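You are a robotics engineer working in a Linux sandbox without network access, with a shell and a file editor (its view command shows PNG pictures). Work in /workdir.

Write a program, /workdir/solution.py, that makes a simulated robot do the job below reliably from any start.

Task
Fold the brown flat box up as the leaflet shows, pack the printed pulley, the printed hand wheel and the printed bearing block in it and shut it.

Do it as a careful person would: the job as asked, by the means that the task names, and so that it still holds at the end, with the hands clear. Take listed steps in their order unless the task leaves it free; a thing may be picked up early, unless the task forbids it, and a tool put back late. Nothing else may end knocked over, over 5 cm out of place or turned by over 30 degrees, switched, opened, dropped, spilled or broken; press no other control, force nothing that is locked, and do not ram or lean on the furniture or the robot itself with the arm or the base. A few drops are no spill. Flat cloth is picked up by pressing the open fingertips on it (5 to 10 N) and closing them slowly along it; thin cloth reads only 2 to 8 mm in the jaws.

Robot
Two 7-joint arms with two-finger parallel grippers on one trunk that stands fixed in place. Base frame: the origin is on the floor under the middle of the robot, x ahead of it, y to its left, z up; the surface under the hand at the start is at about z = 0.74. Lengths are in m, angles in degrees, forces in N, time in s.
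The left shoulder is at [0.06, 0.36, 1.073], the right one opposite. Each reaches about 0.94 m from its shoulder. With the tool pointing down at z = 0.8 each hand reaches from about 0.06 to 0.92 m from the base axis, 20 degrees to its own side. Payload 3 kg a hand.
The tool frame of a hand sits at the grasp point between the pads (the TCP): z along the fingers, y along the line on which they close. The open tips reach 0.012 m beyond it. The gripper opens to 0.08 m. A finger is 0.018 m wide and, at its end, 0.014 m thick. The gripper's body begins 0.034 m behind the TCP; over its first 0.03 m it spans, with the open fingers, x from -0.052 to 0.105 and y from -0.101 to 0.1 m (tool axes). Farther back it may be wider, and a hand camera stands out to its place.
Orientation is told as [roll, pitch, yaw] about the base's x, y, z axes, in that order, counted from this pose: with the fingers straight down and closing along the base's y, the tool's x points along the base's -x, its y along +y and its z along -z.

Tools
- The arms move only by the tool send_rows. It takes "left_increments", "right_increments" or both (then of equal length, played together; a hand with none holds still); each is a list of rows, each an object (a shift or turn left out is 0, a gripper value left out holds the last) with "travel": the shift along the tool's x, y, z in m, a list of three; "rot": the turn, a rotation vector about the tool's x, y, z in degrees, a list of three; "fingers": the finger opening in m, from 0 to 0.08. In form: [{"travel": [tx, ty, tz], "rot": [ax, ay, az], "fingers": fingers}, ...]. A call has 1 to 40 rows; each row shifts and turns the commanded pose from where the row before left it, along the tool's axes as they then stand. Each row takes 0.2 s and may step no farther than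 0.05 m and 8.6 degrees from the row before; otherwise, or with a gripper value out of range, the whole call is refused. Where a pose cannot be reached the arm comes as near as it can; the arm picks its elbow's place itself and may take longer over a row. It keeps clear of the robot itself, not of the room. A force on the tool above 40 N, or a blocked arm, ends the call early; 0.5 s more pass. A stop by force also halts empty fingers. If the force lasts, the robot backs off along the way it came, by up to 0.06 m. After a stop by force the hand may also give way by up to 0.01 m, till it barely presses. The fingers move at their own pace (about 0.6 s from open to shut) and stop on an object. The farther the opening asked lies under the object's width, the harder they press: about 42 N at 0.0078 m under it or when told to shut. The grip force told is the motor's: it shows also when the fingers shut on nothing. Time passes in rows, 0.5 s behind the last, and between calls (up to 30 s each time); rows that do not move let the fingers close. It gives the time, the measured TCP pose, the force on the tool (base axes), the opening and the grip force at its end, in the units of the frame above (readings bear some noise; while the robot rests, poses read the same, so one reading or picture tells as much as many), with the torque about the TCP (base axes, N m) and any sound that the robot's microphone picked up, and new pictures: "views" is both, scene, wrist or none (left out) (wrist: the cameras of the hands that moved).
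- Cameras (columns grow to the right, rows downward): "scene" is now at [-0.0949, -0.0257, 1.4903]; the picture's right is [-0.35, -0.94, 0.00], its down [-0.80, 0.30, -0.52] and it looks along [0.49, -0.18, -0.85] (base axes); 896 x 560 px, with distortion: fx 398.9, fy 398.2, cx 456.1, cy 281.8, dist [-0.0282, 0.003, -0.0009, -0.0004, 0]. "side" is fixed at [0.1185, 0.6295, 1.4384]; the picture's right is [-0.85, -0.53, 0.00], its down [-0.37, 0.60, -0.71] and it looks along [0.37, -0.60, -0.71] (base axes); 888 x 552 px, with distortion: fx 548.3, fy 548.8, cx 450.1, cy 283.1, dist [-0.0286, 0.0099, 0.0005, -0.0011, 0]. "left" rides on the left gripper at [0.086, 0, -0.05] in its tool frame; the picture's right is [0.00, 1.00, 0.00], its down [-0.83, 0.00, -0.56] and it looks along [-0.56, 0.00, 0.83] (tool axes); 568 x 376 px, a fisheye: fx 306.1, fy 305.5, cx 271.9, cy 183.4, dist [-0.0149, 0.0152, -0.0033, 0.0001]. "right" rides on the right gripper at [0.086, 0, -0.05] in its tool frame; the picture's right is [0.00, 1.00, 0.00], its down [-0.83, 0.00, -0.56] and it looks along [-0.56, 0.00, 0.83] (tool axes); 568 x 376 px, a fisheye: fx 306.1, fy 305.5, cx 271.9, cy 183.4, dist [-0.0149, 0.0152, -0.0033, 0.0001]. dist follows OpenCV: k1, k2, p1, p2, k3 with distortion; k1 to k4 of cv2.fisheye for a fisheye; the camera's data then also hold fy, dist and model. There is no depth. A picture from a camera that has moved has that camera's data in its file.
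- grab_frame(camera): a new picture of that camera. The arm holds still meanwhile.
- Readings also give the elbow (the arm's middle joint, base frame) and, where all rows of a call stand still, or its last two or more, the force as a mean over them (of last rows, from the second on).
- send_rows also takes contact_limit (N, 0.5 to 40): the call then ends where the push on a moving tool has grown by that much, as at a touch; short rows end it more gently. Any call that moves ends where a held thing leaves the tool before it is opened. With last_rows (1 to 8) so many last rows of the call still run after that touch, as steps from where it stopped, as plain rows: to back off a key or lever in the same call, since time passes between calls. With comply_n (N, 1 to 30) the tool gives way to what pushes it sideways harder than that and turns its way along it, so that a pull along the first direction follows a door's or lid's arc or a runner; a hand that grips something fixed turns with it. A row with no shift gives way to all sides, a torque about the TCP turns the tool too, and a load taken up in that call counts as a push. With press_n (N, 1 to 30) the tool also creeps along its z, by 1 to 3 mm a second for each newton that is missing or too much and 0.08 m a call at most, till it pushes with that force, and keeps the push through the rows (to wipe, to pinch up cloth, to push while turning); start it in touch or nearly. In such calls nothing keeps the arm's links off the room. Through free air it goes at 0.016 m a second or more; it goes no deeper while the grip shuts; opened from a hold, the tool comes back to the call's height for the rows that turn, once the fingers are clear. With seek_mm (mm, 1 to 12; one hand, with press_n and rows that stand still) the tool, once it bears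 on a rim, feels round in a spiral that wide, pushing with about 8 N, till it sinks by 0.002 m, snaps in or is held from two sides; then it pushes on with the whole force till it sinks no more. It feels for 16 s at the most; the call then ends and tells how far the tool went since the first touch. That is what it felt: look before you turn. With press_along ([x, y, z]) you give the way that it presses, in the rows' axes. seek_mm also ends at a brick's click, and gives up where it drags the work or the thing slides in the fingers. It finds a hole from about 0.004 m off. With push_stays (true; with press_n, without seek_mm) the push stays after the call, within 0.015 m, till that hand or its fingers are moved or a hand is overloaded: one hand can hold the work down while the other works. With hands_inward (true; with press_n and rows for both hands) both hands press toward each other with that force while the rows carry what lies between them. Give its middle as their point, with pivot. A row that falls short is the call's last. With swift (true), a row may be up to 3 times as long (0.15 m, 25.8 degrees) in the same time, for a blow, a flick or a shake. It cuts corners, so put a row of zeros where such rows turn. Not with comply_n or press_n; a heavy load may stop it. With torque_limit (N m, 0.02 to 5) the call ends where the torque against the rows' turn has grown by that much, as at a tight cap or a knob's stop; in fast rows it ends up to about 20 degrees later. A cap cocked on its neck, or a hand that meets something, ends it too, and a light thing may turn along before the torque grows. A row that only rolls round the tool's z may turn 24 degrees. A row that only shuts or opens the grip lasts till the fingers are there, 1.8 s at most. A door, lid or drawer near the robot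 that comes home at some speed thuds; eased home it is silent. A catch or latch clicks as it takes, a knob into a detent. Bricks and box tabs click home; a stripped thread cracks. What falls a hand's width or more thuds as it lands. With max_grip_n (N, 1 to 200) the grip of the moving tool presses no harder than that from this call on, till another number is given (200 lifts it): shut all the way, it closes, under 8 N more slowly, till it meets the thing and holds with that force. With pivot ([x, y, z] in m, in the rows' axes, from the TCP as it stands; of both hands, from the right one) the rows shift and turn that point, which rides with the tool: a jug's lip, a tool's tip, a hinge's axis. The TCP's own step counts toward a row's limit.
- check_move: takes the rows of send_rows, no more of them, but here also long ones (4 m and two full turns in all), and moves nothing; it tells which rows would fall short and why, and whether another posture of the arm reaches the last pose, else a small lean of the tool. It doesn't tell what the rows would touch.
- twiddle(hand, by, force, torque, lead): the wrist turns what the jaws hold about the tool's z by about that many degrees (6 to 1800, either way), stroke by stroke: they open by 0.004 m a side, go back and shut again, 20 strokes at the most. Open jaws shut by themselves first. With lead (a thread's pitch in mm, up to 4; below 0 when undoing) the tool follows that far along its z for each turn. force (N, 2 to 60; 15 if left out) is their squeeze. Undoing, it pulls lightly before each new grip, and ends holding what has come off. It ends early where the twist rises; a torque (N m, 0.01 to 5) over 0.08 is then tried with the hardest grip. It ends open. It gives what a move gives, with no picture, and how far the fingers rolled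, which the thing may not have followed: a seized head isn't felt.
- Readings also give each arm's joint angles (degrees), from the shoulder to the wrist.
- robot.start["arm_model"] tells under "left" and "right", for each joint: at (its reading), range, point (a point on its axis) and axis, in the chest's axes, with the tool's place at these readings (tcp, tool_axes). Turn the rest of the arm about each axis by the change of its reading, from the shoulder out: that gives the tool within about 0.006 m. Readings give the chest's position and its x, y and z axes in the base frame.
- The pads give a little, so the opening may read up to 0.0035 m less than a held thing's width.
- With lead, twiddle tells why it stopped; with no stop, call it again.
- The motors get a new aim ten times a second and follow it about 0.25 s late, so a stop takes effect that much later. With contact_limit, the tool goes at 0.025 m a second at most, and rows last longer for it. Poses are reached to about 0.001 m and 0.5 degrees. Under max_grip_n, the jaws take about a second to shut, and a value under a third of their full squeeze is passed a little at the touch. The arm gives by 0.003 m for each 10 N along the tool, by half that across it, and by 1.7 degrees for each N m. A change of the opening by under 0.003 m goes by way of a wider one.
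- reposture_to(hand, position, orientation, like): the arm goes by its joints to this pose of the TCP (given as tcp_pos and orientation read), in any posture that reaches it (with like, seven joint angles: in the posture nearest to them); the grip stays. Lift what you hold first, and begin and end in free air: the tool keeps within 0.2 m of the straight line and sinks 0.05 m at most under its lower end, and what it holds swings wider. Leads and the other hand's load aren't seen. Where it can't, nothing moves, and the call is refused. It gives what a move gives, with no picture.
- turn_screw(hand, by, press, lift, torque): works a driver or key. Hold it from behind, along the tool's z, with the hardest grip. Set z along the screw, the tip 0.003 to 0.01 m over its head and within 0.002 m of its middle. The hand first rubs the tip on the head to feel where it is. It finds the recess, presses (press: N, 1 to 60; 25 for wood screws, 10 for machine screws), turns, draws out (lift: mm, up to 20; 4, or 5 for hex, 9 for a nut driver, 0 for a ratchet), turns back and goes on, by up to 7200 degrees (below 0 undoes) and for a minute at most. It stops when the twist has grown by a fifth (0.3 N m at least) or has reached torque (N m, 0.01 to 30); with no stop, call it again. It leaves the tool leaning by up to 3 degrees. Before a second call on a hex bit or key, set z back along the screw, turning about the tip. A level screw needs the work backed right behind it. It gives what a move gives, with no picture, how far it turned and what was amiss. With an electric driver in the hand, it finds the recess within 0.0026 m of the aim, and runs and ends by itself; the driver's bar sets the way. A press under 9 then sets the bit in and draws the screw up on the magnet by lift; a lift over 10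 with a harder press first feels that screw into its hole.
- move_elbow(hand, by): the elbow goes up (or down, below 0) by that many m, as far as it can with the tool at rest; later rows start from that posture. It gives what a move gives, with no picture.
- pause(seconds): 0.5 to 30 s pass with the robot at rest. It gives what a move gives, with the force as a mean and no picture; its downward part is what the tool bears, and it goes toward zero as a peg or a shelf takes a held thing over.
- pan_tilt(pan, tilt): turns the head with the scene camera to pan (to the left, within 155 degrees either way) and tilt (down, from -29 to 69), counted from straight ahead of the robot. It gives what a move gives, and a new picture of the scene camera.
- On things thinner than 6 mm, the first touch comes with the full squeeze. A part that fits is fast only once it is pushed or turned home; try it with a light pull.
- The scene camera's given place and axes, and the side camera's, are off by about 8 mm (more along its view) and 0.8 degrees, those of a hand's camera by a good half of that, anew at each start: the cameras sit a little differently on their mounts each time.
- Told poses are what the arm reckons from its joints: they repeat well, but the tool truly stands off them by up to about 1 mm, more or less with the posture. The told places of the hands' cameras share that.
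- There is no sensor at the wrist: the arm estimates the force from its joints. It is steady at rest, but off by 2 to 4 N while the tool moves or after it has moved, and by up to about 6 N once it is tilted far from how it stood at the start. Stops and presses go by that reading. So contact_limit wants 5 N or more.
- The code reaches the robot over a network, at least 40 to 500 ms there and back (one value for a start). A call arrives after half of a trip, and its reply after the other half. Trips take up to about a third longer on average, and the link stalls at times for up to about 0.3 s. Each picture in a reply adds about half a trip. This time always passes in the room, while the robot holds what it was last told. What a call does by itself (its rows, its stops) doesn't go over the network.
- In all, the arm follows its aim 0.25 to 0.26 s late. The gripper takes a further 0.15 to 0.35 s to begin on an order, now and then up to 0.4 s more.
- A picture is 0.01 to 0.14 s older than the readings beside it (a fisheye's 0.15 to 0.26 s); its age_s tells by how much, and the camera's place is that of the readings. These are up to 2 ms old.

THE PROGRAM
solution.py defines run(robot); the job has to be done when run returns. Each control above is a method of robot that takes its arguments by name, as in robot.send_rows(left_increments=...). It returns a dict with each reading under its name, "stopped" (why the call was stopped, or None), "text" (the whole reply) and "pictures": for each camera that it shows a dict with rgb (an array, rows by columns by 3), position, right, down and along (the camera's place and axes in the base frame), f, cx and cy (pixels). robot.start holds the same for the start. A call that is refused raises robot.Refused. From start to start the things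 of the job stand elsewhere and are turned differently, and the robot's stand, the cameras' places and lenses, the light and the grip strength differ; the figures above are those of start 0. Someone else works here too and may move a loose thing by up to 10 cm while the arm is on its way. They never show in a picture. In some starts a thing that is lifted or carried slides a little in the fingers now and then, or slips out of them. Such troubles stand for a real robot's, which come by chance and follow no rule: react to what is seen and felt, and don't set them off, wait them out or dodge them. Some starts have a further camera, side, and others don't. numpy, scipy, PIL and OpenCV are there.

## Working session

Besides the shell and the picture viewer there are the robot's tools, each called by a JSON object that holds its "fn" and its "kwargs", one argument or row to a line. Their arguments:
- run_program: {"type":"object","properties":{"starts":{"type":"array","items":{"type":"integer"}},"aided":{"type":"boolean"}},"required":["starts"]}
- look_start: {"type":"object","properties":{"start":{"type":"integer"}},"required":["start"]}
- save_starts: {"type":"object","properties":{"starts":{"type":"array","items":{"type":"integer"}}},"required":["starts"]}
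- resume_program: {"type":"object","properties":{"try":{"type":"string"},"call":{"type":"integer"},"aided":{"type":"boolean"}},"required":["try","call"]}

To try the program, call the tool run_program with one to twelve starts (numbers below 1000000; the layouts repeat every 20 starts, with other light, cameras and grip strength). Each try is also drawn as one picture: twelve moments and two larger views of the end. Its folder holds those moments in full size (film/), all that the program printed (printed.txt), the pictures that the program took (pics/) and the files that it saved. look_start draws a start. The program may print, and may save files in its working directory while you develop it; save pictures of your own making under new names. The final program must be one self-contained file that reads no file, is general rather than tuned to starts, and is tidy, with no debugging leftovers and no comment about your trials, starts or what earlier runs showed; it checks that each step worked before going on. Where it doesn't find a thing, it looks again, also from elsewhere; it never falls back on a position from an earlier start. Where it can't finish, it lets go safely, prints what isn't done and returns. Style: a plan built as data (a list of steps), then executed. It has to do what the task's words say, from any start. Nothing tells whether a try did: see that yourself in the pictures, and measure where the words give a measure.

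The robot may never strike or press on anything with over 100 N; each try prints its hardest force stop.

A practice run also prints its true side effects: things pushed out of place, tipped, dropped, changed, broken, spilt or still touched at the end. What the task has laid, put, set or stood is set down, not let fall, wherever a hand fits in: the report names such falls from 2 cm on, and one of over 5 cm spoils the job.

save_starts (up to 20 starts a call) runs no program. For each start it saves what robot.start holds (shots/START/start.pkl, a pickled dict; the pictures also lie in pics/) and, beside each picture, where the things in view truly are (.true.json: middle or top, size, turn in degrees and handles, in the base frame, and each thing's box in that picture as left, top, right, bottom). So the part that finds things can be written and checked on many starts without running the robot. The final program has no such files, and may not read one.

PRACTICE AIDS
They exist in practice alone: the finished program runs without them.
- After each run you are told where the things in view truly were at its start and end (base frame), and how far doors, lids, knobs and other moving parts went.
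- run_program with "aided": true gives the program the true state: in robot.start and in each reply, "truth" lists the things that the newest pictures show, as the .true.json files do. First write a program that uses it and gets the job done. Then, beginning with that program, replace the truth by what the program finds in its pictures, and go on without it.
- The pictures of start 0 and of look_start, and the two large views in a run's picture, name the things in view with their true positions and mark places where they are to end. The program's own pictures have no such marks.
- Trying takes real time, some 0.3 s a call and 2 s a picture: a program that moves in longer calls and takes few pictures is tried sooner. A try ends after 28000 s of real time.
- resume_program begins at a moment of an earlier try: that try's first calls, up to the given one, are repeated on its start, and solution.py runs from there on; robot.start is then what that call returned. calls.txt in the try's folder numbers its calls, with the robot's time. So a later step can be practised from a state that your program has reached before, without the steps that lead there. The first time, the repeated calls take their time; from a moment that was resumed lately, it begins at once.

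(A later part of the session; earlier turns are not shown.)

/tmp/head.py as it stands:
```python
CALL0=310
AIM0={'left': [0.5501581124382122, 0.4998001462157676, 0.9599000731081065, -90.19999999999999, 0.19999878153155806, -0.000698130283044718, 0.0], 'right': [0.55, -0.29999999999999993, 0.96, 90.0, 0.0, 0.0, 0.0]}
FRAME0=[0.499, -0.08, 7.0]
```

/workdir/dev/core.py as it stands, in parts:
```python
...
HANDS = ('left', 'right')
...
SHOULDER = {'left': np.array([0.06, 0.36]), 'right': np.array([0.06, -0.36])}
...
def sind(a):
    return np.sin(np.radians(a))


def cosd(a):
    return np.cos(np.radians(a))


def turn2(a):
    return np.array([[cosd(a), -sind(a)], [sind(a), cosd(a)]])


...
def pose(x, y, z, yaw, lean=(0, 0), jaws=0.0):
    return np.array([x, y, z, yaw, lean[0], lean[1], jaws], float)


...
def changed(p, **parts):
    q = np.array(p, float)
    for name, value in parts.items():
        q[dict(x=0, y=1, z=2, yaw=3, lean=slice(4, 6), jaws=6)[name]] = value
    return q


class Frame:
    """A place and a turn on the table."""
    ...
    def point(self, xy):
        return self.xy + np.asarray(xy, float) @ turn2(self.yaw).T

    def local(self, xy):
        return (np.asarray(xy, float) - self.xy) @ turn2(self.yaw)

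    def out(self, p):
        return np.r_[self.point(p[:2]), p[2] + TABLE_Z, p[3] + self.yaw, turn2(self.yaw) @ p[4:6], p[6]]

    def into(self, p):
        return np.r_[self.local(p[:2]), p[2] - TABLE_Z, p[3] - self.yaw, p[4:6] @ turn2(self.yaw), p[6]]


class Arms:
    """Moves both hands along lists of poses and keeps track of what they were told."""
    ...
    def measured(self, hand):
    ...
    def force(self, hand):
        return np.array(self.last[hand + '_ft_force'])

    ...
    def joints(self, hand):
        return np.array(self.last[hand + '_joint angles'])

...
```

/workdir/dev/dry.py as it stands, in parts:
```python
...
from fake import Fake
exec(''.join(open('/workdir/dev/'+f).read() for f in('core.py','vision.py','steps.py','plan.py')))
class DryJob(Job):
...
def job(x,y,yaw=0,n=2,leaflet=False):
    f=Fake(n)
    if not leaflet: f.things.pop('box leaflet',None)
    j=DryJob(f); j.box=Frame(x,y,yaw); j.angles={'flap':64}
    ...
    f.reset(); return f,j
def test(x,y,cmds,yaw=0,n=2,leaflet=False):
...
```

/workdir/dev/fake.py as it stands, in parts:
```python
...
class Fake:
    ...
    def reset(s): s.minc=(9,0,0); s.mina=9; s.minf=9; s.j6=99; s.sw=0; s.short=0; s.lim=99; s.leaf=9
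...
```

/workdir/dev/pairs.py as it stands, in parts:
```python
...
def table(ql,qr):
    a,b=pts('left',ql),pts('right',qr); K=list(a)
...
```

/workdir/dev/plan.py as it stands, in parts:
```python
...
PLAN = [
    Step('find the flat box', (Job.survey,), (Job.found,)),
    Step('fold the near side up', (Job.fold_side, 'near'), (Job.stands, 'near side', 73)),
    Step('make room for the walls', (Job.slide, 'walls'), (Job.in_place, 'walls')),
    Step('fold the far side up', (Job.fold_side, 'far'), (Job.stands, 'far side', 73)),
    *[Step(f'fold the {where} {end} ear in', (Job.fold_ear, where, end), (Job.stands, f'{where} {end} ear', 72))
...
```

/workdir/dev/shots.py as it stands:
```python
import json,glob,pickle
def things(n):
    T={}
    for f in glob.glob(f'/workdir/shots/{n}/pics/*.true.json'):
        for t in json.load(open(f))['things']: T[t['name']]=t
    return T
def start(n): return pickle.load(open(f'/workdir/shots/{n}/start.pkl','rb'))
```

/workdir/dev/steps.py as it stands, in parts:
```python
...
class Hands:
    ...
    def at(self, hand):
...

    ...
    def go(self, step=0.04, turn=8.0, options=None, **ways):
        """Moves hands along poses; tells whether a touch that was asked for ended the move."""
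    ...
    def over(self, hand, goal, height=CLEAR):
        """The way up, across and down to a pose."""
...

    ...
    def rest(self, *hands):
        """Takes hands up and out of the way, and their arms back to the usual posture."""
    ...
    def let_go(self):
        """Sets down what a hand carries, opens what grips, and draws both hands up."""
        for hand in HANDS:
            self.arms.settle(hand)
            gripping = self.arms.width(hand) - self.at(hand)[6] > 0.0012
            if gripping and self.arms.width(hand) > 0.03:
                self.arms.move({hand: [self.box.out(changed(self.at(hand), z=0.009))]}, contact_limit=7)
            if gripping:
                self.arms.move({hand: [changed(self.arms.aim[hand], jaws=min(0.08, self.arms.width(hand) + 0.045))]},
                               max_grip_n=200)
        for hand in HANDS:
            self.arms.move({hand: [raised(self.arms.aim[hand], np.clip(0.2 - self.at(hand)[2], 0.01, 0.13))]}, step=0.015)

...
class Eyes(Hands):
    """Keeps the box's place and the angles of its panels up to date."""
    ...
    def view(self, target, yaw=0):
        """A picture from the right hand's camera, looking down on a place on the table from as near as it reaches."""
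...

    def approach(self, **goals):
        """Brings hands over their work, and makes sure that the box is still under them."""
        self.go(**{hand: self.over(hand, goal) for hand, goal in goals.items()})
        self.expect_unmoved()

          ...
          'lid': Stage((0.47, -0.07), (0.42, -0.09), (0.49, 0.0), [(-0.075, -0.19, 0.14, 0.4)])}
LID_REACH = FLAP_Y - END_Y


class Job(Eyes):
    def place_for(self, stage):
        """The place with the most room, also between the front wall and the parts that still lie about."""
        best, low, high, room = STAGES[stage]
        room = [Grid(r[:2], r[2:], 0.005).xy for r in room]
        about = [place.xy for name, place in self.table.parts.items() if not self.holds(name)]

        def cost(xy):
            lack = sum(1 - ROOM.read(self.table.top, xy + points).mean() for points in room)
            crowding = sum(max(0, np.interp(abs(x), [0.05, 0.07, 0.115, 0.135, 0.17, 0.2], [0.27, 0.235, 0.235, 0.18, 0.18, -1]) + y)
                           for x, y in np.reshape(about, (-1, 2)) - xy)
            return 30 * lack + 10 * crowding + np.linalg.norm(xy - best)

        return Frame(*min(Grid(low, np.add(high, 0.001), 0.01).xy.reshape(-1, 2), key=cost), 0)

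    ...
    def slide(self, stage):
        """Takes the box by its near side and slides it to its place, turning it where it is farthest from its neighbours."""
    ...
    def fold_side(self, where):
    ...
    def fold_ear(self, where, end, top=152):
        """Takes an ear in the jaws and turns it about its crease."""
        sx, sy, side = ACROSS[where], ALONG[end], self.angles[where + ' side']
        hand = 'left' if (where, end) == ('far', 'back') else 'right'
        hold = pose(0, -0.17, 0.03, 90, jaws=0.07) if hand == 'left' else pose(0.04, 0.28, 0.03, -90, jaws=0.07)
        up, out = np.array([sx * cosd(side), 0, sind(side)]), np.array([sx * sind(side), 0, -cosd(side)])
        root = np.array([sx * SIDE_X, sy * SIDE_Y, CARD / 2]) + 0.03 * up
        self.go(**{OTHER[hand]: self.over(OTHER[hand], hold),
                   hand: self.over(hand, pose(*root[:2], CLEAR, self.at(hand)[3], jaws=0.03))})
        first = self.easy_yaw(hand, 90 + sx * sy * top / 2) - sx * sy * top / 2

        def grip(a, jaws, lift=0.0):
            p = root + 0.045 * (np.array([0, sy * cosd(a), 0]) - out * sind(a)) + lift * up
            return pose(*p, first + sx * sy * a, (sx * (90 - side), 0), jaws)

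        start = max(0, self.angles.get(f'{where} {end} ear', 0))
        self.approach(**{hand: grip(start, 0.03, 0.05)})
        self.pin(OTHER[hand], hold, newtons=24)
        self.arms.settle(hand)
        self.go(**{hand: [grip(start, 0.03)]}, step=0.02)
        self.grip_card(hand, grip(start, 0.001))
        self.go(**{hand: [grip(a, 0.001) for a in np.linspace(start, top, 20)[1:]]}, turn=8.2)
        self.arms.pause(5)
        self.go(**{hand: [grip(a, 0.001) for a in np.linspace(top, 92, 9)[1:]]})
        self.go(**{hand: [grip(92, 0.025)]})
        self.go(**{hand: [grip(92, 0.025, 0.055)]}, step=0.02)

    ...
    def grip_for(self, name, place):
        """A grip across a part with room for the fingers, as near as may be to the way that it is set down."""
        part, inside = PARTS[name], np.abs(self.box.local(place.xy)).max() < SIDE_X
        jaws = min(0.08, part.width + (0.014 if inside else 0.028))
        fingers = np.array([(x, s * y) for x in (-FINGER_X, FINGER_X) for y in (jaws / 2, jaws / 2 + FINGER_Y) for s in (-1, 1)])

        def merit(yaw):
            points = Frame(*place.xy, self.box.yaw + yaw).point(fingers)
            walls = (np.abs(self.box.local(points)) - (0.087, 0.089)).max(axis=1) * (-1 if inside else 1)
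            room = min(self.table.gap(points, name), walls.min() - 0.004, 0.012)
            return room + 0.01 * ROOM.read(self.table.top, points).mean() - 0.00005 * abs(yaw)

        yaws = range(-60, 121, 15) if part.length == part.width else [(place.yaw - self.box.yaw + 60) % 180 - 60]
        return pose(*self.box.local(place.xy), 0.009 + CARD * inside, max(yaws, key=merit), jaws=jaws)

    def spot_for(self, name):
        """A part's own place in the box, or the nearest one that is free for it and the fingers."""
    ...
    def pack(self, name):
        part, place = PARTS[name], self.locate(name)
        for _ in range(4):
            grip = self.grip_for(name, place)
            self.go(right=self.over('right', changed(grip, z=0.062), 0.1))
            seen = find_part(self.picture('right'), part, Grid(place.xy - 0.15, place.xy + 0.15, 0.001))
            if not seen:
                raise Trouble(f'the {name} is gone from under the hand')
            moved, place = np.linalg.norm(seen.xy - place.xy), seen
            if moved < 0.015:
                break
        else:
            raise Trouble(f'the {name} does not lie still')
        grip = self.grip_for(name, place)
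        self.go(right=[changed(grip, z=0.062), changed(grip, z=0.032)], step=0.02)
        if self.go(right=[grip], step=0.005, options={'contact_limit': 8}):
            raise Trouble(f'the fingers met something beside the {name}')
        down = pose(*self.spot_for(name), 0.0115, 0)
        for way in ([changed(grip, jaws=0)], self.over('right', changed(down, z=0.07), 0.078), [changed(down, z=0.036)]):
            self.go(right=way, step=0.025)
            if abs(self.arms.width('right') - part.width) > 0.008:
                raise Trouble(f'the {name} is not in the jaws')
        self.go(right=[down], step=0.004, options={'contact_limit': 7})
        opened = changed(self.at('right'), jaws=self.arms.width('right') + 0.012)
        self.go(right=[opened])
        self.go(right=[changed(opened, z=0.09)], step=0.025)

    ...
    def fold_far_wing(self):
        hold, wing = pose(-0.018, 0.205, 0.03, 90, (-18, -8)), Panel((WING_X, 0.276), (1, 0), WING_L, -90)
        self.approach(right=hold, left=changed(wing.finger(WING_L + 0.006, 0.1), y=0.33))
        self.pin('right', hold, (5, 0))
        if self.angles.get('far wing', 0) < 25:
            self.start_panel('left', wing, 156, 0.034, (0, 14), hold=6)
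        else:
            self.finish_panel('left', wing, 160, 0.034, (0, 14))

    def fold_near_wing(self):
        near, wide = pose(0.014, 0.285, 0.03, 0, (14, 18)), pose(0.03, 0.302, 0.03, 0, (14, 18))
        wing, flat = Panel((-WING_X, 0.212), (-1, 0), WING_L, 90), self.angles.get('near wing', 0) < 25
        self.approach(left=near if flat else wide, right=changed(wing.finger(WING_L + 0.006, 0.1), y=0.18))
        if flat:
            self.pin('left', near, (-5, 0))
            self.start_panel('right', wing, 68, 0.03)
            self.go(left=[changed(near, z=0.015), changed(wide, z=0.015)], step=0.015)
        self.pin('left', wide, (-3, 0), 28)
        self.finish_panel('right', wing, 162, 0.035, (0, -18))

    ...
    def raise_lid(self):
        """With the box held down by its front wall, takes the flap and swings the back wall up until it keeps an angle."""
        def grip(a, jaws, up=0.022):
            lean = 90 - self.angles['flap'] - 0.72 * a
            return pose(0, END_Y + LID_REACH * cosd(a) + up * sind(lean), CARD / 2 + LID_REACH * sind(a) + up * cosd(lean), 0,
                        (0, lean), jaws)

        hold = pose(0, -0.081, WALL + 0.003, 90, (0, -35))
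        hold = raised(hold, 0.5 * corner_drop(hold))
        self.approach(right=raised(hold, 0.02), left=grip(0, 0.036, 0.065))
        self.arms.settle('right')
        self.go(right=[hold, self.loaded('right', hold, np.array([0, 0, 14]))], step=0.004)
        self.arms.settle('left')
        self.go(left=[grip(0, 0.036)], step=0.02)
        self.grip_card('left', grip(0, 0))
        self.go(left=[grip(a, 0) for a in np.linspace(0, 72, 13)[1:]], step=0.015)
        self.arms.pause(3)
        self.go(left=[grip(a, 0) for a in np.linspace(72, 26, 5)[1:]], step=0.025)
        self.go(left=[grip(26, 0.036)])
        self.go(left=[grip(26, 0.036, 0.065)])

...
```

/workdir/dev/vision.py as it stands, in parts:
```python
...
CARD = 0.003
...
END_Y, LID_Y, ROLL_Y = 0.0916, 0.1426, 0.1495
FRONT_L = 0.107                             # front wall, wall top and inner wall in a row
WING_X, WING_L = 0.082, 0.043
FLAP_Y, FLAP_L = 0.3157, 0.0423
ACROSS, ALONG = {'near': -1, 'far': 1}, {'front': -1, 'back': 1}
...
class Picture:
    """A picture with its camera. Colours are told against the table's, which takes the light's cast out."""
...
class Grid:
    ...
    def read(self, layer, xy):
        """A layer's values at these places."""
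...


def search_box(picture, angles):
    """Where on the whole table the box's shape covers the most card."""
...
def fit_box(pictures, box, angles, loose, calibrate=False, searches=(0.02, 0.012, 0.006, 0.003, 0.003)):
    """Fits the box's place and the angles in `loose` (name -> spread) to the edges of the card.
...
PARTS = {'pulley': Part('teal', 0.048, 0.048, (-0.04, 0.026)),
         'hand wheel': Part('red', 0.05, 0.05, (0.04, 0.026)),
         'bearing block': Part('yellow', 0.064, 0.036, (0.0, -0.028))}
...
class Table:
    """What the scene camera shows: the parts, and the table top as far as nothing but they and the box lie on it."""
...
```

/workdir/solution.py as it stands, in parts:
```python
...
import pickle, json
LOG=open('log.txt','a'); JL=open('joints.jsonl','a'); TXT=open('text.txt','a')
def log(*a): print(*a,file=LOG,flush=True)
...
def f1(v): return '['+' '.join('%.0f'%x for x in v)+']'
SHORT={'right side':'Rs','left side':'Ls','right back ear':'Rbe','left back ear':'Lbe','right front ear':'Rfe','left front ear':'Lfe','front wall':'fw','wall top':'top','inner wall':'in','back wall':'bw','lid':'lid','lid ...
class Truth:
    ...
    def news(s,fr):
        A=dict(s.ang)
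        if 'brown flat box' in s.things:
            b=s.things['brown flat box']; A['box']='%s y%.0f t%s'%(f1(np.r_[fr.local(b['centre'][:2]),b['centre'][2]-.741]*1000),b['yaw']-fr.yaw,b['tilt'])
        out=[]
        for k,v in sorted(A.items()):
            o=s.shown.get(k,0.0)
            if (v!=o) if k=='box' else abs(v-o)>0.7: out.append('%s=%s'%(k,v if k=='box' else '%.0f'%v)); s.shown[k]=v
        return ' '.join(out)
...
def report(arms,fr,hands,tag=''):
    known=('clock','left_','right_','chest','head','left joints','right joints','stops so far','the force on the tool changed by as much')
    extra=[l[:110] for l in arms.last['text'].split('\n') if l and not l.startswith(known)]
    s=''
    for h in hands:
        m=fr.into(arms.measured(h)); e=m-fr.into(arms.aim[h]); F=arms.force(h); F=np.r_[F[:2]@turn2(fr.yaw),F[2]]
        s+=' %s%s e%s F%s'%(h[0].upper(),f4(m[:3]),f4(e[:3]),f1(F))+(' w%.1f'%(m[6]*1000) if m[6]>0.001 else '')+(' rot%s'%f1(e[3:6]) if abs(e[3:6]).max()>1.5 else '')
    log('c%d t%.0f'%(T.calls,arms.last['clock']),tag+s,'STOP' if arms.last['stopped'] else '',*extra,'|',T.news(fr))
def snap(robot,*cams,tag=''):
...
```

```bash
cd /workdir; python3 - <<'E'
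s=open('/workdir/dev/steps.py').read()
s=s.replace("else pose(0.04, 0.28, 0.03, -90, jaws=0.07)","else HOLD")
open('/tmp/steps_try.py','w').write(s)
E
cat > /tmp/d2.py <<'E'
src=open('/workdir/dev/dry.py').read().replace("exec(''.join(open('/workdir/dev/'+f).read() for f in('core.py','vision.py','steps.py','plan.py')))","exec(''.join(open(f).read() for f in('/workdir/dev/core.py','/workdir/dev/vision.py','/tmp/steps_try.py','/workdir/dev/plan.py')))")
exec(src)
for H in ((.04,.3,0,(0,20)),(.06,.3,0,(15,20)),(.06,.3,-90,(15,15)),(.06,.3,-45,(15,15)),(.06,.3,-45,(20,25)),(.06,.3,-135,(15,15)),(.07,.30,0,(25,15))):
    HOLD=pose(H[0],H[1],.03,H[2],H[3])
    print(H)
    print('   ','|'.join(test(x,y,["j.fold_ear('near','back')"]) for x,y in ((.36,.04),(.36,.14),(.36,.27),(.42,.27),(.46,.12),(.46,.22))),flush=True)
E
time python3 /tmp/d2.py
```

```text
(0.04, 0.3, 0, (0, 20))
    c 38 a 65 f 14 s 0 j10 w 18|c 38 a 62 f 11 s 0 j15 w 23|c -3 a -3 f  9 s 0 j24 w 31|c 33 a 33 f 11 s 0 j16 w 34|c 38 a 66 f 19 s 0 j30 w 26|c 38 a 60 f 14 s 0 j27 w 33
(0.06, 0.3, 0, (15, 20))
    c 66 a114 f 71 s 0 j23 w 20|c 58 a 58 f 70 s 0 j27 w 31|c -6 a -6 f 63 s 0 j24 w 37|c 28 a 28 f 62 s 0 j16 w 38|c 66 a 97 f 72 s 0 j32 w 30|c 58 a 58 f 66 s 0 j27 w 38
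(0.06, 0.3, -90, (15, 15))
    c 76 a104 f 59 s 0 j22 w 20|c 58 a 58 f 57 s 0 j26 w 31|c -5 a -5 f 52 s 0 j24 w 37|c 30 a 30 f 53 s 0 j16 w 38|c 76 a104 f 61 s 0 j32 w 30|c 67 a 67 f 56 s 0 j27 w 38
(0.06, 0.3, -45, (15, 15))
    c 45 a104 f 59 s 0 j22 w 20|c 45 a 58 f 56 s 0 j26 w 31|c -5 a -5 f 51 s 0 j24 w 37|c 30 a 30 f 52 s 0 j16 w 38|c 45 a101 f 60 s 0 j32 w 30|c 45 a 65 f 56 s 0 j27 w 38
(0.06, 0.3, -45, (20, 25))
    c 62 a126 f 96 s 0 j26 w 20|c 55 a 55 f 95 s 0 j30 w 31|c -7 a -7 f 88 s 0 j24 w 37|c 26 a 26 f 87 s 0 j16 w 38|c 62 a 92 f 97 s 0 j32 w 30|c 47 a 47 f 90 s 0 j27 w 38
(0.06, 0.3, -135, (15, 15))
    c104 a104 f 59 s 0 j22 w 20|c 58 a 58 f 56 s 0 j26 w 31|c -4 a -4 f 52 s 0 j24 w 37|c 31 a 31 f 54 s 0 j16 w 38|c104 a104 f 61 s 0 j32 w 30|c 70 a 70 f 57 s 0 j27 w 38
(0.07, 0.3, 0, (25, 15))
    c 80 a124 f 92 s 0 j26 w 20|c 52 a 52 f 89 s 0 j30 w 31|c -8 a -8 f 86 s 0 j24 w 37|c 23 a 23 f 83 s 0 j16 w 38|c 75 a 75 f 91 s 0 j32 w 30|c 36 a 36 f 82 s 0 j27 w 38
real	0m12.037s
user	0m12.146s
sys	0m0.088s
```

```bash
cd /workdir; python3 - <<'E'
s=open('/workdir/dev/steps.py').read()
s=s.replace("else pose(0.04, 0.28, 0.03, -90, jaws=0.07)","else pose(0.055, 0.295, 0.03, -90, (15, 12))")
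open('/workdir/dev/steps.py','w').write(s)
E
cat > dev/t_all.py <<'E'
exec(open('/workdir/dev/dry.py').read())
from shots import *
def short(f):
    o=''
    if f.minc[0]<.012: o+=' c%.0f'%(f.minc[0]*1000)
    if f.minf<.012: o+=' f%.0f'%(f.minf*1000)
    if f.short>.0015: o+=' s%.0f'%(f.short*1000)
    if f.lim<3: o+=' j%.0f'%f.lim
    if f.leaf<.015: o+=' L%.0f'%(f.leaf*1000)
    f.reset(); return o
for n in eval(sys.argv[1]):
    T=things(n); s=start(n); b=T['brown flat box']; f=Fake(n); j=DryJob(f); M={'scene':np.zeros(6)}
    p=Picture('scene',s['pictures']['scene'],M,(.5,.1))
    bx=fit_box([p],search_box(p,{}),{}, {},True,(.03,.02,.012,.006,.003))[0]
    j.table=Table(p,bx,{}); j.box=Frame(*b['centre'][:2],b['yaw']); out=[]
    if 'box leaflet' not in T: pass
    def do(name,fn,at=None):
        fn(); j.rest(*HANDS); o=short(f)
        if at is not None: j.view(j.box.point((0,at))); j.rest('right'); v=short(f); o+=(' view:'+v if v else '')
        if o: out.append(name+':'+o)
    def survey():
        j.rest(*HANDS); [j.view(j.box.point((0,.04)),y) for y in (180,90,0)]
    do('survey',survey); do('near',lambda:j.fold_side('near'),0); j.angles['near side']=81
    do('slide',lambda:j.slide('walls'),0); P=[j.box.xy.round(2)]
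    do('far',lambda:j.fold_side('far')); j.angles['far side']=81
    for e in ALONG:
        for w in ACROSS: do(w+e,lambda:j.fold_ear(w,e),.12*ALONG[e])
    W=j.arms.width; j.arms.width=lambda h:.009
    do('front',j.fold_front); j.angles['near side']=89
    for k,part in PARTS.items():
        j.arms.width=lambda h:part.width; pl=j.table.parts[k]; find_part_=find_part; find_part=lambda *a:pl
        do(k,lambda:j.pack(k)); find_part=find_part_; j.table.parts[k]=Frame(*j.box.point(part.place),0)
    j.arms.width=W
    do('slide2',lambda:j.slide('wings')); P.append(j.box.xy.round(2)); j.table.parts={}
    do('fwing',j.fold_far_wing,.22); do('nwing',j.fold_near_wing,.22)
    do('slide3',lambda:j.slide('lid')); P.append(j.box.xy.round(2))
    do('flap',j.fold_flap,.34); j.angles['flap']=64; do('shut',j.shut)
    print(n,*P,' | '.join(out),flush=True)
E
(python3 dev/t_all.py "range(10)" > /tmp/a.txt 2>&1 &) ; python3 dev/t_all.py "range(10,20)" > /tmp/b.txt 2>&1; sleep 5; cat /tmp/a.txt /tmp/b.txt
```

```text
0 [0.4  0.15] [ 0.42 -0.07] [ 0.47 -0.07] bearing block: s48 j0 | fwing: f7
1 [0.46 0.12] [ 0.47 -0.07] [ 0.47 -0.07] fwing: f6
2 [0.46 0.12] [ 0.47 -0.07] [ 0.47 -0.01] fwing: f6
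3 [0.41 0.19] [ 0.43 -0.06] [ 0.42 -0.  ] fwing: f5
4 [0.46 0.12] [ 0.47 -0.07] [ 0.47 -0.07] fwing: f6
5 [0.46 0.16] [ 0.47 -0.07] [ 0.47 -0.07] fwing: f6
6 [0.4  0.14] [ 0.42 -0.07] [ 0.47 -0.07] fwing: f7
7 [0.37 0.19] [ 0.39 -0.07] [ 0.47 -0.03] near: f11 | front: f12 | fwing: f7
8 [0.42 0.23] [ 0.43 -0.07] [ 0.47 -0.01] far: L12 | fwing: f6 L15
9 [0.39 0.12] [ 0.4  -0.07] [ 0.47 -0.03] far: L15 | fwing: f8
10 [0.44 0.19] [ 0.47 -0.07] [ 0.47 -0.02] near: f8 | fwing: f6
11 [0.46 0.12] [ 0.47 -0.07] [ 0.47 -0.07] fwing: f6
12 [0.45 0.15] [ 0.47 -0.07] [ 0.47 -0.07] fwing: f6
13 [0.46 0.12] [ 0.47 -0.07] [ 0.47 -0.07] fwing: f6
14 [0.46 0.13] [ 0.47 -0.07] [ 0.47 -0.07] fwing: f6
15 [0.5  0.21] [ 0.47 -0.07] [ 0.47 -0.01] fwing: f6
16 [0.46 0.12] [ 0.47 -0.07] [ 0.47 -0.07] fwing: f6
17 [0.47 0.15] [ 0.47 -0.07] [ 0.47 -0.07] bearing block: s5 j0 | fwing: f6
18 [0.46 0.17] [ 0.47 -0.06] [ 0.42 -0.  ] near: f12 | fwing: f5
19 [0.47 0.15] [ 0.47 -0.07] [ 0.47 -0.01] fwing: f6
```

```bash
cd /workdir
cat > /tmp/d3.py <<'E'
exec(open('/workdir/dev/dry.py').read())
for r in (.26,.28,.3,.32,.34):
  o=''
  for lean in (0,8,14):
    for z in (.1,.009):
        f,j=job(0,0); p=SHOULDER['right']+r*np.array([cosd(20),sind(20)])
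        j.go(right=j.over('right',pose(*p,z,-20,(lean*cosd(20),lean*sind(20)),.06),.1)); o+=' s%2.0f j%2.0f w%3.0f |'%(f.short*1000,f.lim,f.j6)
  print(r,o,j.arms.joints('right').round())
print(Fake(0).start['arm_model']['right'])
E
python3 /tmp/d3.py | cut -c1-900
```

```text
0.26  s93 j 0 w 21 | s93 j 0 w-10 | s20 j 0 w 29 | s20 j 0 w  6 | s 0 j 3 w 36 | s 0 j 3 w 15 | [  3.  12.  12. 168. -14.  15.  50.]
0.28  s44 j 0 w 19 | s44 j 0 w -7 | s 0 j 2 w 29 | s 0 j 2 w  8 | s 0 j 6 w 36 | s 0 j 6 w 17 | [  5.  13.  11. 165. -12.  17.  48.]
0.3  s 0 j 0 w 18 | s 0 j 0 w -4 | s 0 j 5 w 29 | s 0 j 5 w 10 | s 0 j10 w 37 | s 0 j10 w 19 | [  7.  14.  10. 162. -10.  19.  47.]
0.32  s 0 j 4 w 18 | s 0 j 4 w -2 | s 0 j 9 w 30 | s 0 j 9 w 11 | s 0 j13 w 37 | s 0 j13 w 20 | [  9.  16.   9. 158.  -8.  20.  46.]
0.34  s 0 j 7 w 19 | s 0 j 7 w  1 | s 0 j12 w 30 | s 0 j12 w 13 | s 0 j17 w 38 | s 0 j17 w 22 | [ 11.  17.   7. 155.  -7.  22.  45.]
{'at': [0.61, -14.39, 1.53, 141.71, 0.45, 52.73, 1.79], 'range': [[-164.0, 164.0], [-99.0, 99.0], [-164.0, 164.0], [6.0, 174.0], [-164.0, 164.0], [-33.0, 179.0], [-209.0, 119.0]], 'point': [[0.06, -0.36, 0.0], [0.06, -0.36, 0.0], [-0.0186, -0.3608, 0.3061], [0.0613, -0.3578, 0.3266], [0.4165, -0.3459, 0.1594], [0.4165, -0.3459, 0.1594], [0.5044, -0.3432, 0.0523]], 'axis': [[0.0, 0.0, 1.0], [-0.0106, 0.9999, 0.0], [-0.2486, -0.0026, 0.9686], [-0.0365, 0.9993, -0.0066], [0.7948, 0.025, -0.6063], [-0.0317, 0.9995, -0.0004], [-0.0008, -0.0004, -1.0]], 'slides': [False, False, False, False, False, False, False], 'tcp': [0.5043, -0.3432, -0.0477], 'tool_axes': [[-1.0, -0.0005, 0.0008], [-0.0005, 1.0, -0.0004], [-0.0008, -0.0004, -1.0]]}
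```

```bash
cd /workdir; python3 - <<'E'
s=open('/workdir/dev/steps.py').read()
s=s.replace('''        return pose(*self.box.local(place.xy), 0.009 + CARD * inside, max(yaws, key=merit), jaws=jaws)
''','''        yaw, radial = max(yaws, key=merit), self.box.local(place.xy) - self.box.local(SHOULDER['right'])
        ahead = turn2(yaw) @ (1, 0)
        lean = np.interp(np.linalg.norm(radial), [0.28, 0.35], [13, 0]) * (ahead @ radial > 0)
        return pose(*self.box.local(place.xy), GRIP_Z + CARD * inside, yaw, lean * ahead, jaws)
''')
s=s.replace('''"""A grip across a part with room for the fingers, as near as may be to the way that it is set down."""''','''"""A grip across a part with room for the fingers; close to the shoulder the wrist leans away from it."""''')
s=s.replace("down = pose(*self.spot_for(name), 0.0115, 0)","down = pose(*self.spot_for(name), GRIP_Z + CARD - 0.0005, 0, (np.hypot(*grip[4:6]), 0))")
s=s.replace("LID_REACH = FLAP_Y - END_Y\n","LID_REACH = FLAP_Y - END_Y\nGRIP_Z = 0.01\n")
s=s.replace("changed(self.at(hand), z=0.009)","changed(self.at(hand), z=0.01)")
open('/workdir/dev/steps.py','w').write(s)
E
cat > dev/dbg.py <<'E'

# ---- development add-on
import pickle, json, sys
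LOG=open('log.txt','a'); ST=open('state.jsonl','a'); TXT=open('text.txt','a')
def log(*a): print(*a,file=LOG,flush=True)
def f4(v): return '['+' '.join('%.1f'%(x*1000) for x in v)+']'
def f1(v): return '['+' '.join('%.0f'%x for x in v)+']'
SHORT={'right side':'Rs','left side':'Ls','right back ear':'Rbe','left back ear':'Lbe','right front ear':'Rfe','left front ear':'Lfe','front wall':'fw','wall top':'top','inner wall':'in','back wall':'bw','lid':'lid','lid flap':'flap','right lid wing':'Rw','left lid wing':'Lw'}
MINE={'far side':'Rs','near side':'Ls','far back ear':'Rbe','near back ear':'Lbe','far front ear':'Rfe','near front ear':'Lfe','front':'fw','top':'top','inner':'in','back':'bw','lid':'lid','flap':'flap','far wing':'Rw','near wing':'Lw'}
class Truth:
    def __init__(s): s.ang={}; s.things={}; s.shown={}; s.n=0; s.calls=globals().get('CALL0',0); s.job=None; s.pics=[]; s.share=0
    def take(s,r):
        for t in r.get('truth') or []:
            n=t['name']; s.things[n]=t
            if n.startswith('brown flat box ') and 'now' in t: s.ang[SHORT[n[15:]]]=t['now']
    def news(s,fr):
        A=dict(s.ang)
        if 'brown flat box' in s.things:
            b=s.things['brown flat box']; A['box']='%s y%.0f t%s'%(f1(np.r_[fr.local(b['centre'][:2]),b['centre'][2]-.741]*1000),b['yaw']-fr.yaw,b['tilt'])
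        out=[]
        for k,v in sorted(A.items()):
            o=s.shown.get(k,0.0)
            if (v!=o) if k=='box' else abs(v-o)>0.7: out.append('%s=%s'%(k,v if k=='box' else '%.0f'%v)); s.shown[k]=v
        return ' '.join(out)
T=Truth()
class Spy:
    def __init__(s,r): s._r=r; s.start=r.start; s.Refused=r.Refused; T.take(r.start)
    def __getattr__(s,k):
        f=getattr(s._r,k)
        def g(**kw):
            r=f(**kw); T.calls+=1; T.take(r); print('--',T.calls,k,'\n'+r['text'],file=TXT,flush=True)
            return r
        return g
def report(arms,fr,hands,tag=''):
    known=('clock','left_','right_','chest','head','left joints','right joints','stops so far','the force on the tool changed by as much')
    extra=[l[:130] for l in arms.last['text'].split('\n') if l and not l.startswith(known)]
    s=''
    for h in hands:
        m=fr.into(arms.measured(h)); e=m-fr.into(arms.aim[h]); F=arms.force(h); F=np.r_[F[:2]@turn2(fr.yaw),F[2]]
        s+=' %s%s e%s F%s'%(h[0].upper(),f4(m[:3]),f4(e[:3]),f1(F))+(' w%.1f'%(m[6]*1000) if m[6]>0.001 else '')+(' rot%s'%f1(e[3:6]) if abs(e[3:6]).max()>1.5 else '')
    log('  c%d t%.0f'%(T.calls,arms.last['clock']),tag+s,'STOP' if arms.last['stopped'] else '',*extra,'|',T.news(fr))
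_move=Arms.move
def move(self,ways,*a,**k):
    r=_move(self,ways,*a,**k); f=sys._getframe(1)
    while f.f_code.co_name in('go','approach','lower'): f=f.f_back
    report(self,T.job.box,ways,f.f_code.co_name); return r
Arms.move=move
_picture=Eyes.picture
def picture(self,camera):
    p=_picture(self,camera); name='v%03d_%s'%(T.calls,camera); T.pics.append(name)
    cv2.imwrite(name+'.png',p.data['rgb'][...,::-1])
    pickle.dump(({k:v for k,v in p.data.items() if k!='rgb'},T.things,T.ang,{k:v.copy() for k,v in self.mounts.items()},[*self.box.xy,self.box.yaw],self.angles),open(name+'.pkl','wb')); return p
Eyes.picture=picture
_fit=fit_box
def fit_box(*a,**k):
    r=_fit(*a,**k); T.share=r[2]; return r
def state(job,number):
    print(json.dumps(dict(call=T.calls,number=number,box=[*job.box.xy,job.box.yaw],angles=job.angles,mounts={k:v.tolist() for k,v in job.mounts.items()},aim={k:v.tolist() for k,v in job.arms.aim.items()},clicks=job.arms.clicks)),file=ST,flush=True)
_attempt=attempt
def attempt(job,step,task):
    if task is step.action: state(job,ALL.index(step)); log('>c%d t%.0f'%(T.calls,job.arms.last['clock']),step.name); T.pics=[]
    r=_attempt(job,step,task)
    if task is step.check:
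        b=T.things.get('brown flat box'); o='(%.3f %.3f %.0f)'%(*job.box.xy,job.box.yaw)
        if b: o+=' err%s %.1f'%(f1(job.box.local(b['centre'][:2])*1000),b['yaw']-job.box.yaw)
        focus=[MINE[k] for k in task[1:2] if k in MINE]
        o+=' '+' '.join('%s=%.0f/%.0f'%(MINE[k],v,T.ang.get(MINE[k],-99)) for k,v in job.angles.items() if MINE[k] in focus or abs(v-T.ang.get(MINE[k],v))>5 or not b)
        if 'pack' in step.name:
            t=T.things.get('printed '+task[1]); p=job.table.parts.get(task[1]); o+=' part %s true %s'%(p and f1(job.box.local(p.xy)*1000),t and f1(np.r_[job.box.local(t['centre'][:2]),t['centre'][2]-.74]*1000))
        log('<','ok' if r else 'FAIL',step.name,'sh%.2f'%T.share,o)
    return r
_print=print
def print(*a,**k):
    if 'file' not in k: log('!',*a)
    _print(*a,**k)
_init=Eyes.__init__
def init(self,robot):
    _init(self,robot); T.job=self
    if 'STATE' in globals():
        self.box=Frame(*STATE['box']); self.angles=STATE['angles']; self.mounts.update({k:np.array(v) for k,v in STATE['mounts'].items()})
        self.arms.aim={k:np.array(v) for k,v in STATE['aim'].items()}; self.arms.clicks=STATE['clicks']
        self.scene=self.picture('scene'); self.table=Table(self.scene,self.box,self.angles)
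Eyes.__init__=init
ALL=list(PLAN); _run=run
def run(robot):
    PLAN[:]=ALL[globals().get('STATE',{}).get('number',0):globals().get('UNTIL',99)]
    _run(Spy(robot))
E
cat > dev/build.sh <<'E'
#!/bin/bash
# build.sh final | build.sh dev [UNTIL [RUN CALL]] : dev = with logging; RUN CALL = state of a step start (see '>' lines of the log)
cd /workdir
if [ "$1" = final ]; then cat dev/core.py dev/vision.py dev/steps.py dev/plan.py > solution.py; python3 -m py_compile solution.py; exit; fi
python3 - "$2" "$3" "$4" > /tmp/head.py <<'P'
import sys,json,glob
print()
if sys.argv[1]: print('UNTIL=%s'%sys.argv[1])
if sys.argv[2]:
    print('CALL0=%s'%sys.argv[3])
    for l in open(glob.glob('runs/%s_*'%sys.argv[2])[0]+'/state.jsonl'):
        j=json.loads(l)
        if j['call']==int(sys.argv[3]): print('STATE=%r'%j)
P
cat dev/core.py dev/vision.py dev/steps.py dev/plan.py /tmp/head.py dev/dbg.py $EXTRA > solution.py; python3 -m py_compile solution.py
E
cat > dev/show.sh <<'E'
#!/bin/bash
# show.sh RUN... : step summary ; show.sh -v RUN FROM TO : all moves between two calls
cd /workdir
if [ "$1" = -v ]; then awk -v a=$3 -v b=$4 '/^ *>?c[0-9]+/{n=$1; gsub(/[^0-9]/,"",n)} n+0>=a&&n+0<=b' runs/$2_*/log.txt | cut -c1-${W:-200}; exit; fi
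for r in "$@"; do d=$(ls -d runs/${r}_*); echo "== $d"; awk '/^>/{c=$1; next} /^</{$1=c; print; next} /^!/{print; next} /heard: [^c]|STOP/{print}' $d/log.txt | sed 's/fold the //; s/ sh\([01]\)/ \1/' | cut -c1-${W:-150}; grep -A12 Traceback $d/printed.txt | tail -6; done
E
python3 dev/t_all.py "(0,17,7)"; dev/build.sh dev; wc solution.py
```

```text
0 [0.4  0.15] [ 0.42 -0.07] [ 0.47 -0.07] fwing: f7
17 [0.47 0.15] [ 0.47 -0.07] [ 0.47 -0.07] fwing: f6
7 [0.37 0.19] [ 0.39 -0.07] [ 0.47 -0.03] near: f11 | front: f12 | fwing: f7
 1254  7481 65291 solution.py
```

{"fn": "run_program", "kwargs": {
  "starts": [2],
  "aided": true
}}

```text
start 2: the program ran to its end; ended at 206 s after 114 calls; force stops 0; side effects: none; picture: runs/043_start2/film.png
truly, at the start (base frame, m): brown flat box middle [0.466, 0.125, 0.741], turned 25.0 degrees; printed pulley middle [0.415, -0.152, 0.75], turned 15.0 degrees; brown flat box inside top [0.465, 0.127, 0.743], turned 25.0 degrees; printed hand wheel middle [0.559, -0.13, 0.75], turned 149.0 degrees; printed bearing block middle [0.698, -0.115, 0.75], turned -3.0 degrees; brown flat box right side middle [0.568, 0.172, 0.741], turned to -0.0 degrees (shut 90.0, open 0.0); brown flat box right back ear middle [0.519, 0.278, 0.741], turned to 0.0 degrees (shut 90.0, open 0.0); brown flat box back wall middle [0.417, 0.232, 0.741], turned to -0.0 degrees (shut 90.0, open 0.0); brown flat box right front ear middle [0.616, 0.065, 0.741], turned to -0.0 degrees (shut 90.0, open 0.0); brown flat box front wall middle [0.514, 0.018, 0.741], turned to -0.0 degrees (shut 90.0, open 0.0); cloth tray middle [0.6, -0.36, 0.76], turned -90.0 degrees; brown flat box right lid wing middle [0.462, 0.379, 0.741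], turned to 0.0 degrees (shut 90.0, open 0.0); brown flat box wall top middle [0.526, -0.008, 0.741], turned to -0.0 degrees (shut 90.0, open 0.0); brown flat box left side middle [0.364, 0.078, 0.741], turned to 0.0 degrees (shut 90.0, open 0.0); brown flat box lid middle [0.37, 0.334, 0.741], turned to -0.0 degrees (shut 90.0, open 0.0); brown flat box left back ear middle [0.315, 0.185, 0.741], turned to 0.0 degrees (shut 90.0, open 0.0)
truly, at the end (base frame, m): brown flat box middle [0.46, 0.12, 0.742], turned 0.0 degrees; printed pulley middle [0.415, -0.152, 0.75], turned 15.0 degrees; brown flat box inside top [0.46, 0.121, 0.743], turned 0.0 degrees; printed hand wheel middle [0.559, -0.13, 0.75], turned 149.0 degrees; printed bearing block middle [0.698, -0.115, 0.75], turned -3.0 degrees; cloth tray middle [0.6, -0.36, 0.76], turned -90.0 degrees; brown flat box lid flap middle [0.46, 0.456, 0.742], turned to 0.0 degrees (shut 90.0, open 0.0); brown flat box right lid wing middle [0.562, 0.352, 0.742], turned to 0.0 degrees (shut 90.0, open 0.0); brown flat box lid middle [0.46, 0.349, 0.741], turned to 0.0 degrees (shut 90.0, open 0.0); brown flat box left lid wing middle [0.358, 0.352, 0.742], turned to 0.0 degrees (shut 90.0, open 0.0); brown flat box inner wall middle [0.46, -0.055, 0.742], turned to -0.0 degrees (shut 90.0, open 0.0); brown flat box right back ear middle [0.572, 0.236, 0.742], turned to 0.1 degrees (shut 90.0, open 0.0); brown flat box back wall middle [0.46, 0.237, 0.742], turned to -0.0 degrees (shut 90.0, open 0.0); brown flat box wall top middle [0.46, -0.027, 0.742], turned to -0.0 degrees (shut 90.0, open 0.0); brown flat box right front ear middle [0.572, 0.002, 0.742], turned to 0.1 degrees (shut 90.0, open 0.0); brown flat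 box left back ear middle [0.367, 0.236, 0.766], turned to 0.0 degrees (shut 90.0, open 0.0)
truly, parts that move: brown flat box right side turns from 90 (shut) to 0 (open) degrees: -0 at the start, -0 to 0.1 on the way, 0.1 at the end; brown flat box right back ear turns from 90 (shut) to 0 (open) degrees: 0 at the start, 0 to 0.1 on the way, 0.1 at the end; brown flat box back wall turns from 90 (shut) to 0 (open) degrees: -0 at the start, -0.1 to 0.1 on the way, -0 at the end; brown flat box right front ear turns from 90 (shut) to 0 (open) degrees: -0 at the start, -0 to 0.1 on the way, 0.1 at the end; brown flat box front wall turns from 90 (shut) to 0 (open) degrees: -0 at the start, -0 to 0.2 on the way, 0.2 at the end; brown flat box right lid wing turns from 90 (shut) to 0 (open) degrees: 0 at the start, 0 to 0 on the way, 0 at the end; brown flat box wall top turns from 90 (shut) to 0 (open) degrees: -0 at the start, -0 to -0 on the way, -0 at the end; brown flat box left side turns from 90 (shut) to 0 (open) degrees: 0 at the start, 0 to 129.5 on the way, 75.5 at the end
fold the far side up: the box has been moved
fold the far side up: the box has been moved
fold the far side up: the box has been moved
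fold the far side up: the box has been moved
Not done: fold the far side up; fold the near front ear in; fold the far front ear in; fold the near back ear in; fold the far back ear in; roll the front wall over and lock it; pack the pulley; pack the hand wheel; pack the bearing block; make room for the wings; fold the far wing in; fold the near wing in; make room for the lid; fold the flap in; raise the back wall and shut the lid
```

```bash
cd /workdir; dev/show.sh 043; dev/show.sh -v 043 0 70 | grep -v "feel_rim\|feel_floor" | cut -c1-170; ls runs/043_start2 | head -60 | tr '\n' ' '
```

```text
== runs/043_start2
>c0 ok find the flat box 0.72 (0.467 0.126 25) err[-1 -0] 0.3
>c15 ok near side up 0.82 (0.468 0.126 27) err[-1 0] -0.2 Ls=76/75
>c49 ok make room for the walls 0.96 (0.461 0.120 0) err[-1 -0] -0.0
! far side up: the box has been moved
>c65 FAIL far side up 0.96 (0.461 0.120 0) err[-1 -0] -0.0 Rs=0/0
! far side up: the box has been moved
>c77 FAIL far side up 0.96 (0.461 0.120 -0) err[-1 -0] 0.0 Rs=0/0
! far side up: the box has been moved
>c89 FAIL far side up 0.95 (0.461 0.120 -0) err[-1 -0] 0.0 Rs=0/0
! far side up: the box has been moved
>c100 FAIL far side up 0.96 (0.461 0.120 -0) err[-1 -0] 0.0 Rs=0/0
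! Not done: far side up; fold the near front ear in; fold the far front ear in; fold the near back ear in; fold the far back ear in; roll the front wa
>c0 t0 find the flat box
  c1 t3 rest L[549.7 500.0 220.5] e[-0.3 0.0 0.5] F[1 -1 1] R[549.6 -300.8 220.2] e[-0.4 -0.8 0.2] F[-2 1 0]  | box=[466 125 0] y25 t0
  c5 t10 view R[431.3 164.0 179.7] e[0.2 0.3 -0.3] F[1 -2 -0] w79.8  | 
  c8 t14 view R[436.9 155.6 179.3] e[0.1 0.1 -0.7] F[-1 1 -1] w79.8  | 
  c11 t19 view R[463.2 142.0 180.0] e[0.2 -0.1 0.0] F[-2 -1 0] w79.8  | 
  c14 t23 rest R[548.5 -300.9 219.6] e[-1.5 -0.9 -0.4] F[0 -1 0]  | 
< ok find the flat box sh0.72 (0.467 0.126 25) err[-1 -0] 0.3 
>c15 t23 fold the near side up
  c16 t28 fold_side L[24.3 45.0 30.5] e[-0.7 0.0 0.5] F[-1 -0 1] R[-158.0 -49.1 99.9] e[-0.5 0.9 -0.1] F[-1 -1 1]  | box=[-1 -0 0] y0 t0
  c18 t28 pin L[25.8 44.3 10.4] e[0.8 -0.7 -0.5] F[-1 -1 3]  | 
  c19 t30 pin L[25.4 44.4 5.9] e[3.9 -3.4 8.4] F[3 -8 22]  | 
  c20 t31 pin L[25.3 44.4 5.8] e[4.4 -1.8 10.2] F[3 -2 27]  | 
  c21 t32 start_panel R[-157.6 -17.6 39.7] e[-0.1 0.4 -0.3] F[0 -2 0]  | 
  c29 t44 lift_panel R[-140.8 -19.1 31.3] e[-3.2 -2.0 -0.8] F[-10 -4 0]  | Ls=36
  c30 t45 lift_panel R[-158.5 -17.9 28.9] e[1.0 0.1 0.2] F[-0 -2 -0]  | Ls=12
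  c36 t53 sweep_panel R[-120.3 -17.6 37.8] e[-2.1 0.1 0.9] F[-5 -4 4]  | Ls=67
  c38 t57 sweep_panel R[-159.1 -17.0 41.4] e[0.4 1.0 0.4] F[-1 -3 -1]  | Ls=35
  c39 t58 finish_panel R[-160.1 -66.0 10.2] e[-0.6 0.0 0.2] F[-0 -1 0]  | 
  c40 t62 sweep_panel R[-70.3 -64.4 33.7] e[-0.1 1.7 2.3] F[-2 3 4]  | Ls=129 box=[3 -1 0] y2 t0
  c42 t72 sweep_panel R[-159.3 -65.3 46.3] e[0.2 0.7 0.3] F[1 0 1]  | Ls=75
  c43 t76 rest L[232.9 305.5 221.0] e[1.1 -0.1 1.0] F[0 -0 0] R[-102.4 -421.1 219.5] e[-0.5 0.4 -0.5] F[1 -1 0]  | box=[0 0 0] y2 t0
  c46 t81 view R[3.9 -17.1 179.6] e[0.2 0.7 -0.4] F[1 -0 1] w79.6  | 
  c49 t86 rest R[-101.9 -421.0 219.1] e[0.1 0.4 -0.9] F[1 -0 -0]  | 
< ok fold the near side up sh0.82 (0.468 0.126 27) err[-1 0] -0.2 Ls=76/75
>c49 t86 make room for the walls
  c50 t89 slide R[-106.2 -28.5 82.4] e[-0.4 1.5 -0.2] F[-2 -2 0] w35.0  | box=[-1 0 0] y-0 t0
  c52 t90 slide R[-94.1 -28.9 32.3] e[0.0 1.1 -0.3] F[-1 -1 0] w35.0  | 
  c53 t92 grip_card R[-94.1 -29.0 32.3] e[0.0 1.0 -0.3] F[-1 -0 1] w2.8  | box=[-0 -0 1] y-0 t0
  c54 t94 slide R[-107.3 15.9 32.3] e[0.1 1.4 -0.3] F[1 -2 0] w2.8  | Ls=76 box=[-10 -2 1] y-27 t0
  c55 t96 slide R[-94.6 -29.2 32.2] e[-0.5 0.8 -0.4] F[2 -1 -0] w34.7  | Ls=76 box=[-0 0 1] y0 t0
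  c56 t97 slide R[-106.3 -29.5 82.7] e[-0.4 0.5 0.1] F[-1 -0 1] w34.7  | 
  c57 t101 rest L[90.2 379.8 220.2] e[0.2 -0.2 0.2] F[1 0 0] R[88.8 -418.7 220.0] e[-1.2 1.3 0.0] F[-0 0 0]  | 
  c61 t108 view R[12.0 -12.3 179.6] e[-2.1 -0.1 -0.4] F[-0 -0 -0] w80.0  | 
  c64 t113 rest R[89.9 -419.4 220.1] e[-0.1 0.6 0.1] F[-1 -1 -2]  | 
< ok make room for the walls sh0.96 (0.461 0.120 0) err[-1 -0] -0.0 
>c65 t115 fold the far side up
  c66 t119 fold_side R[-24.5 -43.6 31.6] e[0.5 1.4 1.6] F[0 -0 -0] L[157.9 51.1 99.1] e[0.4 1.1 -0.9] F[1 -1 2]  | box=[-1 -0 1] y-0 t0
! fold the far side up: the box has been moved
  c68 t121 let_go L[157.6 50.5 199.3] e[-0.3 -0.6 -0.7] F[1 -1 1]  | 
  c69 t123 let_go R[-25.4 -43.4 161.0] e[-0.9 0.2 -0.6] F[0 -1 0]  | 
  c70 t127 rest L[88.9 378.8 220.0] e[-0.5 -1.1 0.0] F[2 -1 0] R[88.2 -419.0 219.4] e[-1.1 1.1 -0.6] F[-2 -2 -1]  | 
calls.txt film film.png log.txt pics printed.txt solution.py state.jsonl text.txt v004_scene.pkl v004_scene.png v007_right.pkl v007_right.png v010_right.pkl v010_right.png v013_right.pkl v013_right.png v015_scene.pkl v015_scene.png v017_scene.pkl v017_scene.png v045_scene.pkl v045_scene.png v048_right.pkl v048_right.png v051_scene.pkl v051_scene.png v060_scene.pkl v060_scene.png v063_right.pkl v063_right.png v067_scene.pkl v067_scene.png v072_scene.pkl v072_scene.png v075_right.pkl v075_right.png v079_scene.pkl v079_scene.png v084_scene.pkl v084_scene.png v087_right.pkl v087_right.png v091_scene.pkl v091_scene.png v096_scene.pkl v096_scene.png v099_right.pkl v099_right.png v102_scene.pkl v102_scene.png v107_scene.pkl v107_scene.png v110_right.pkl v110_right.png 
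```

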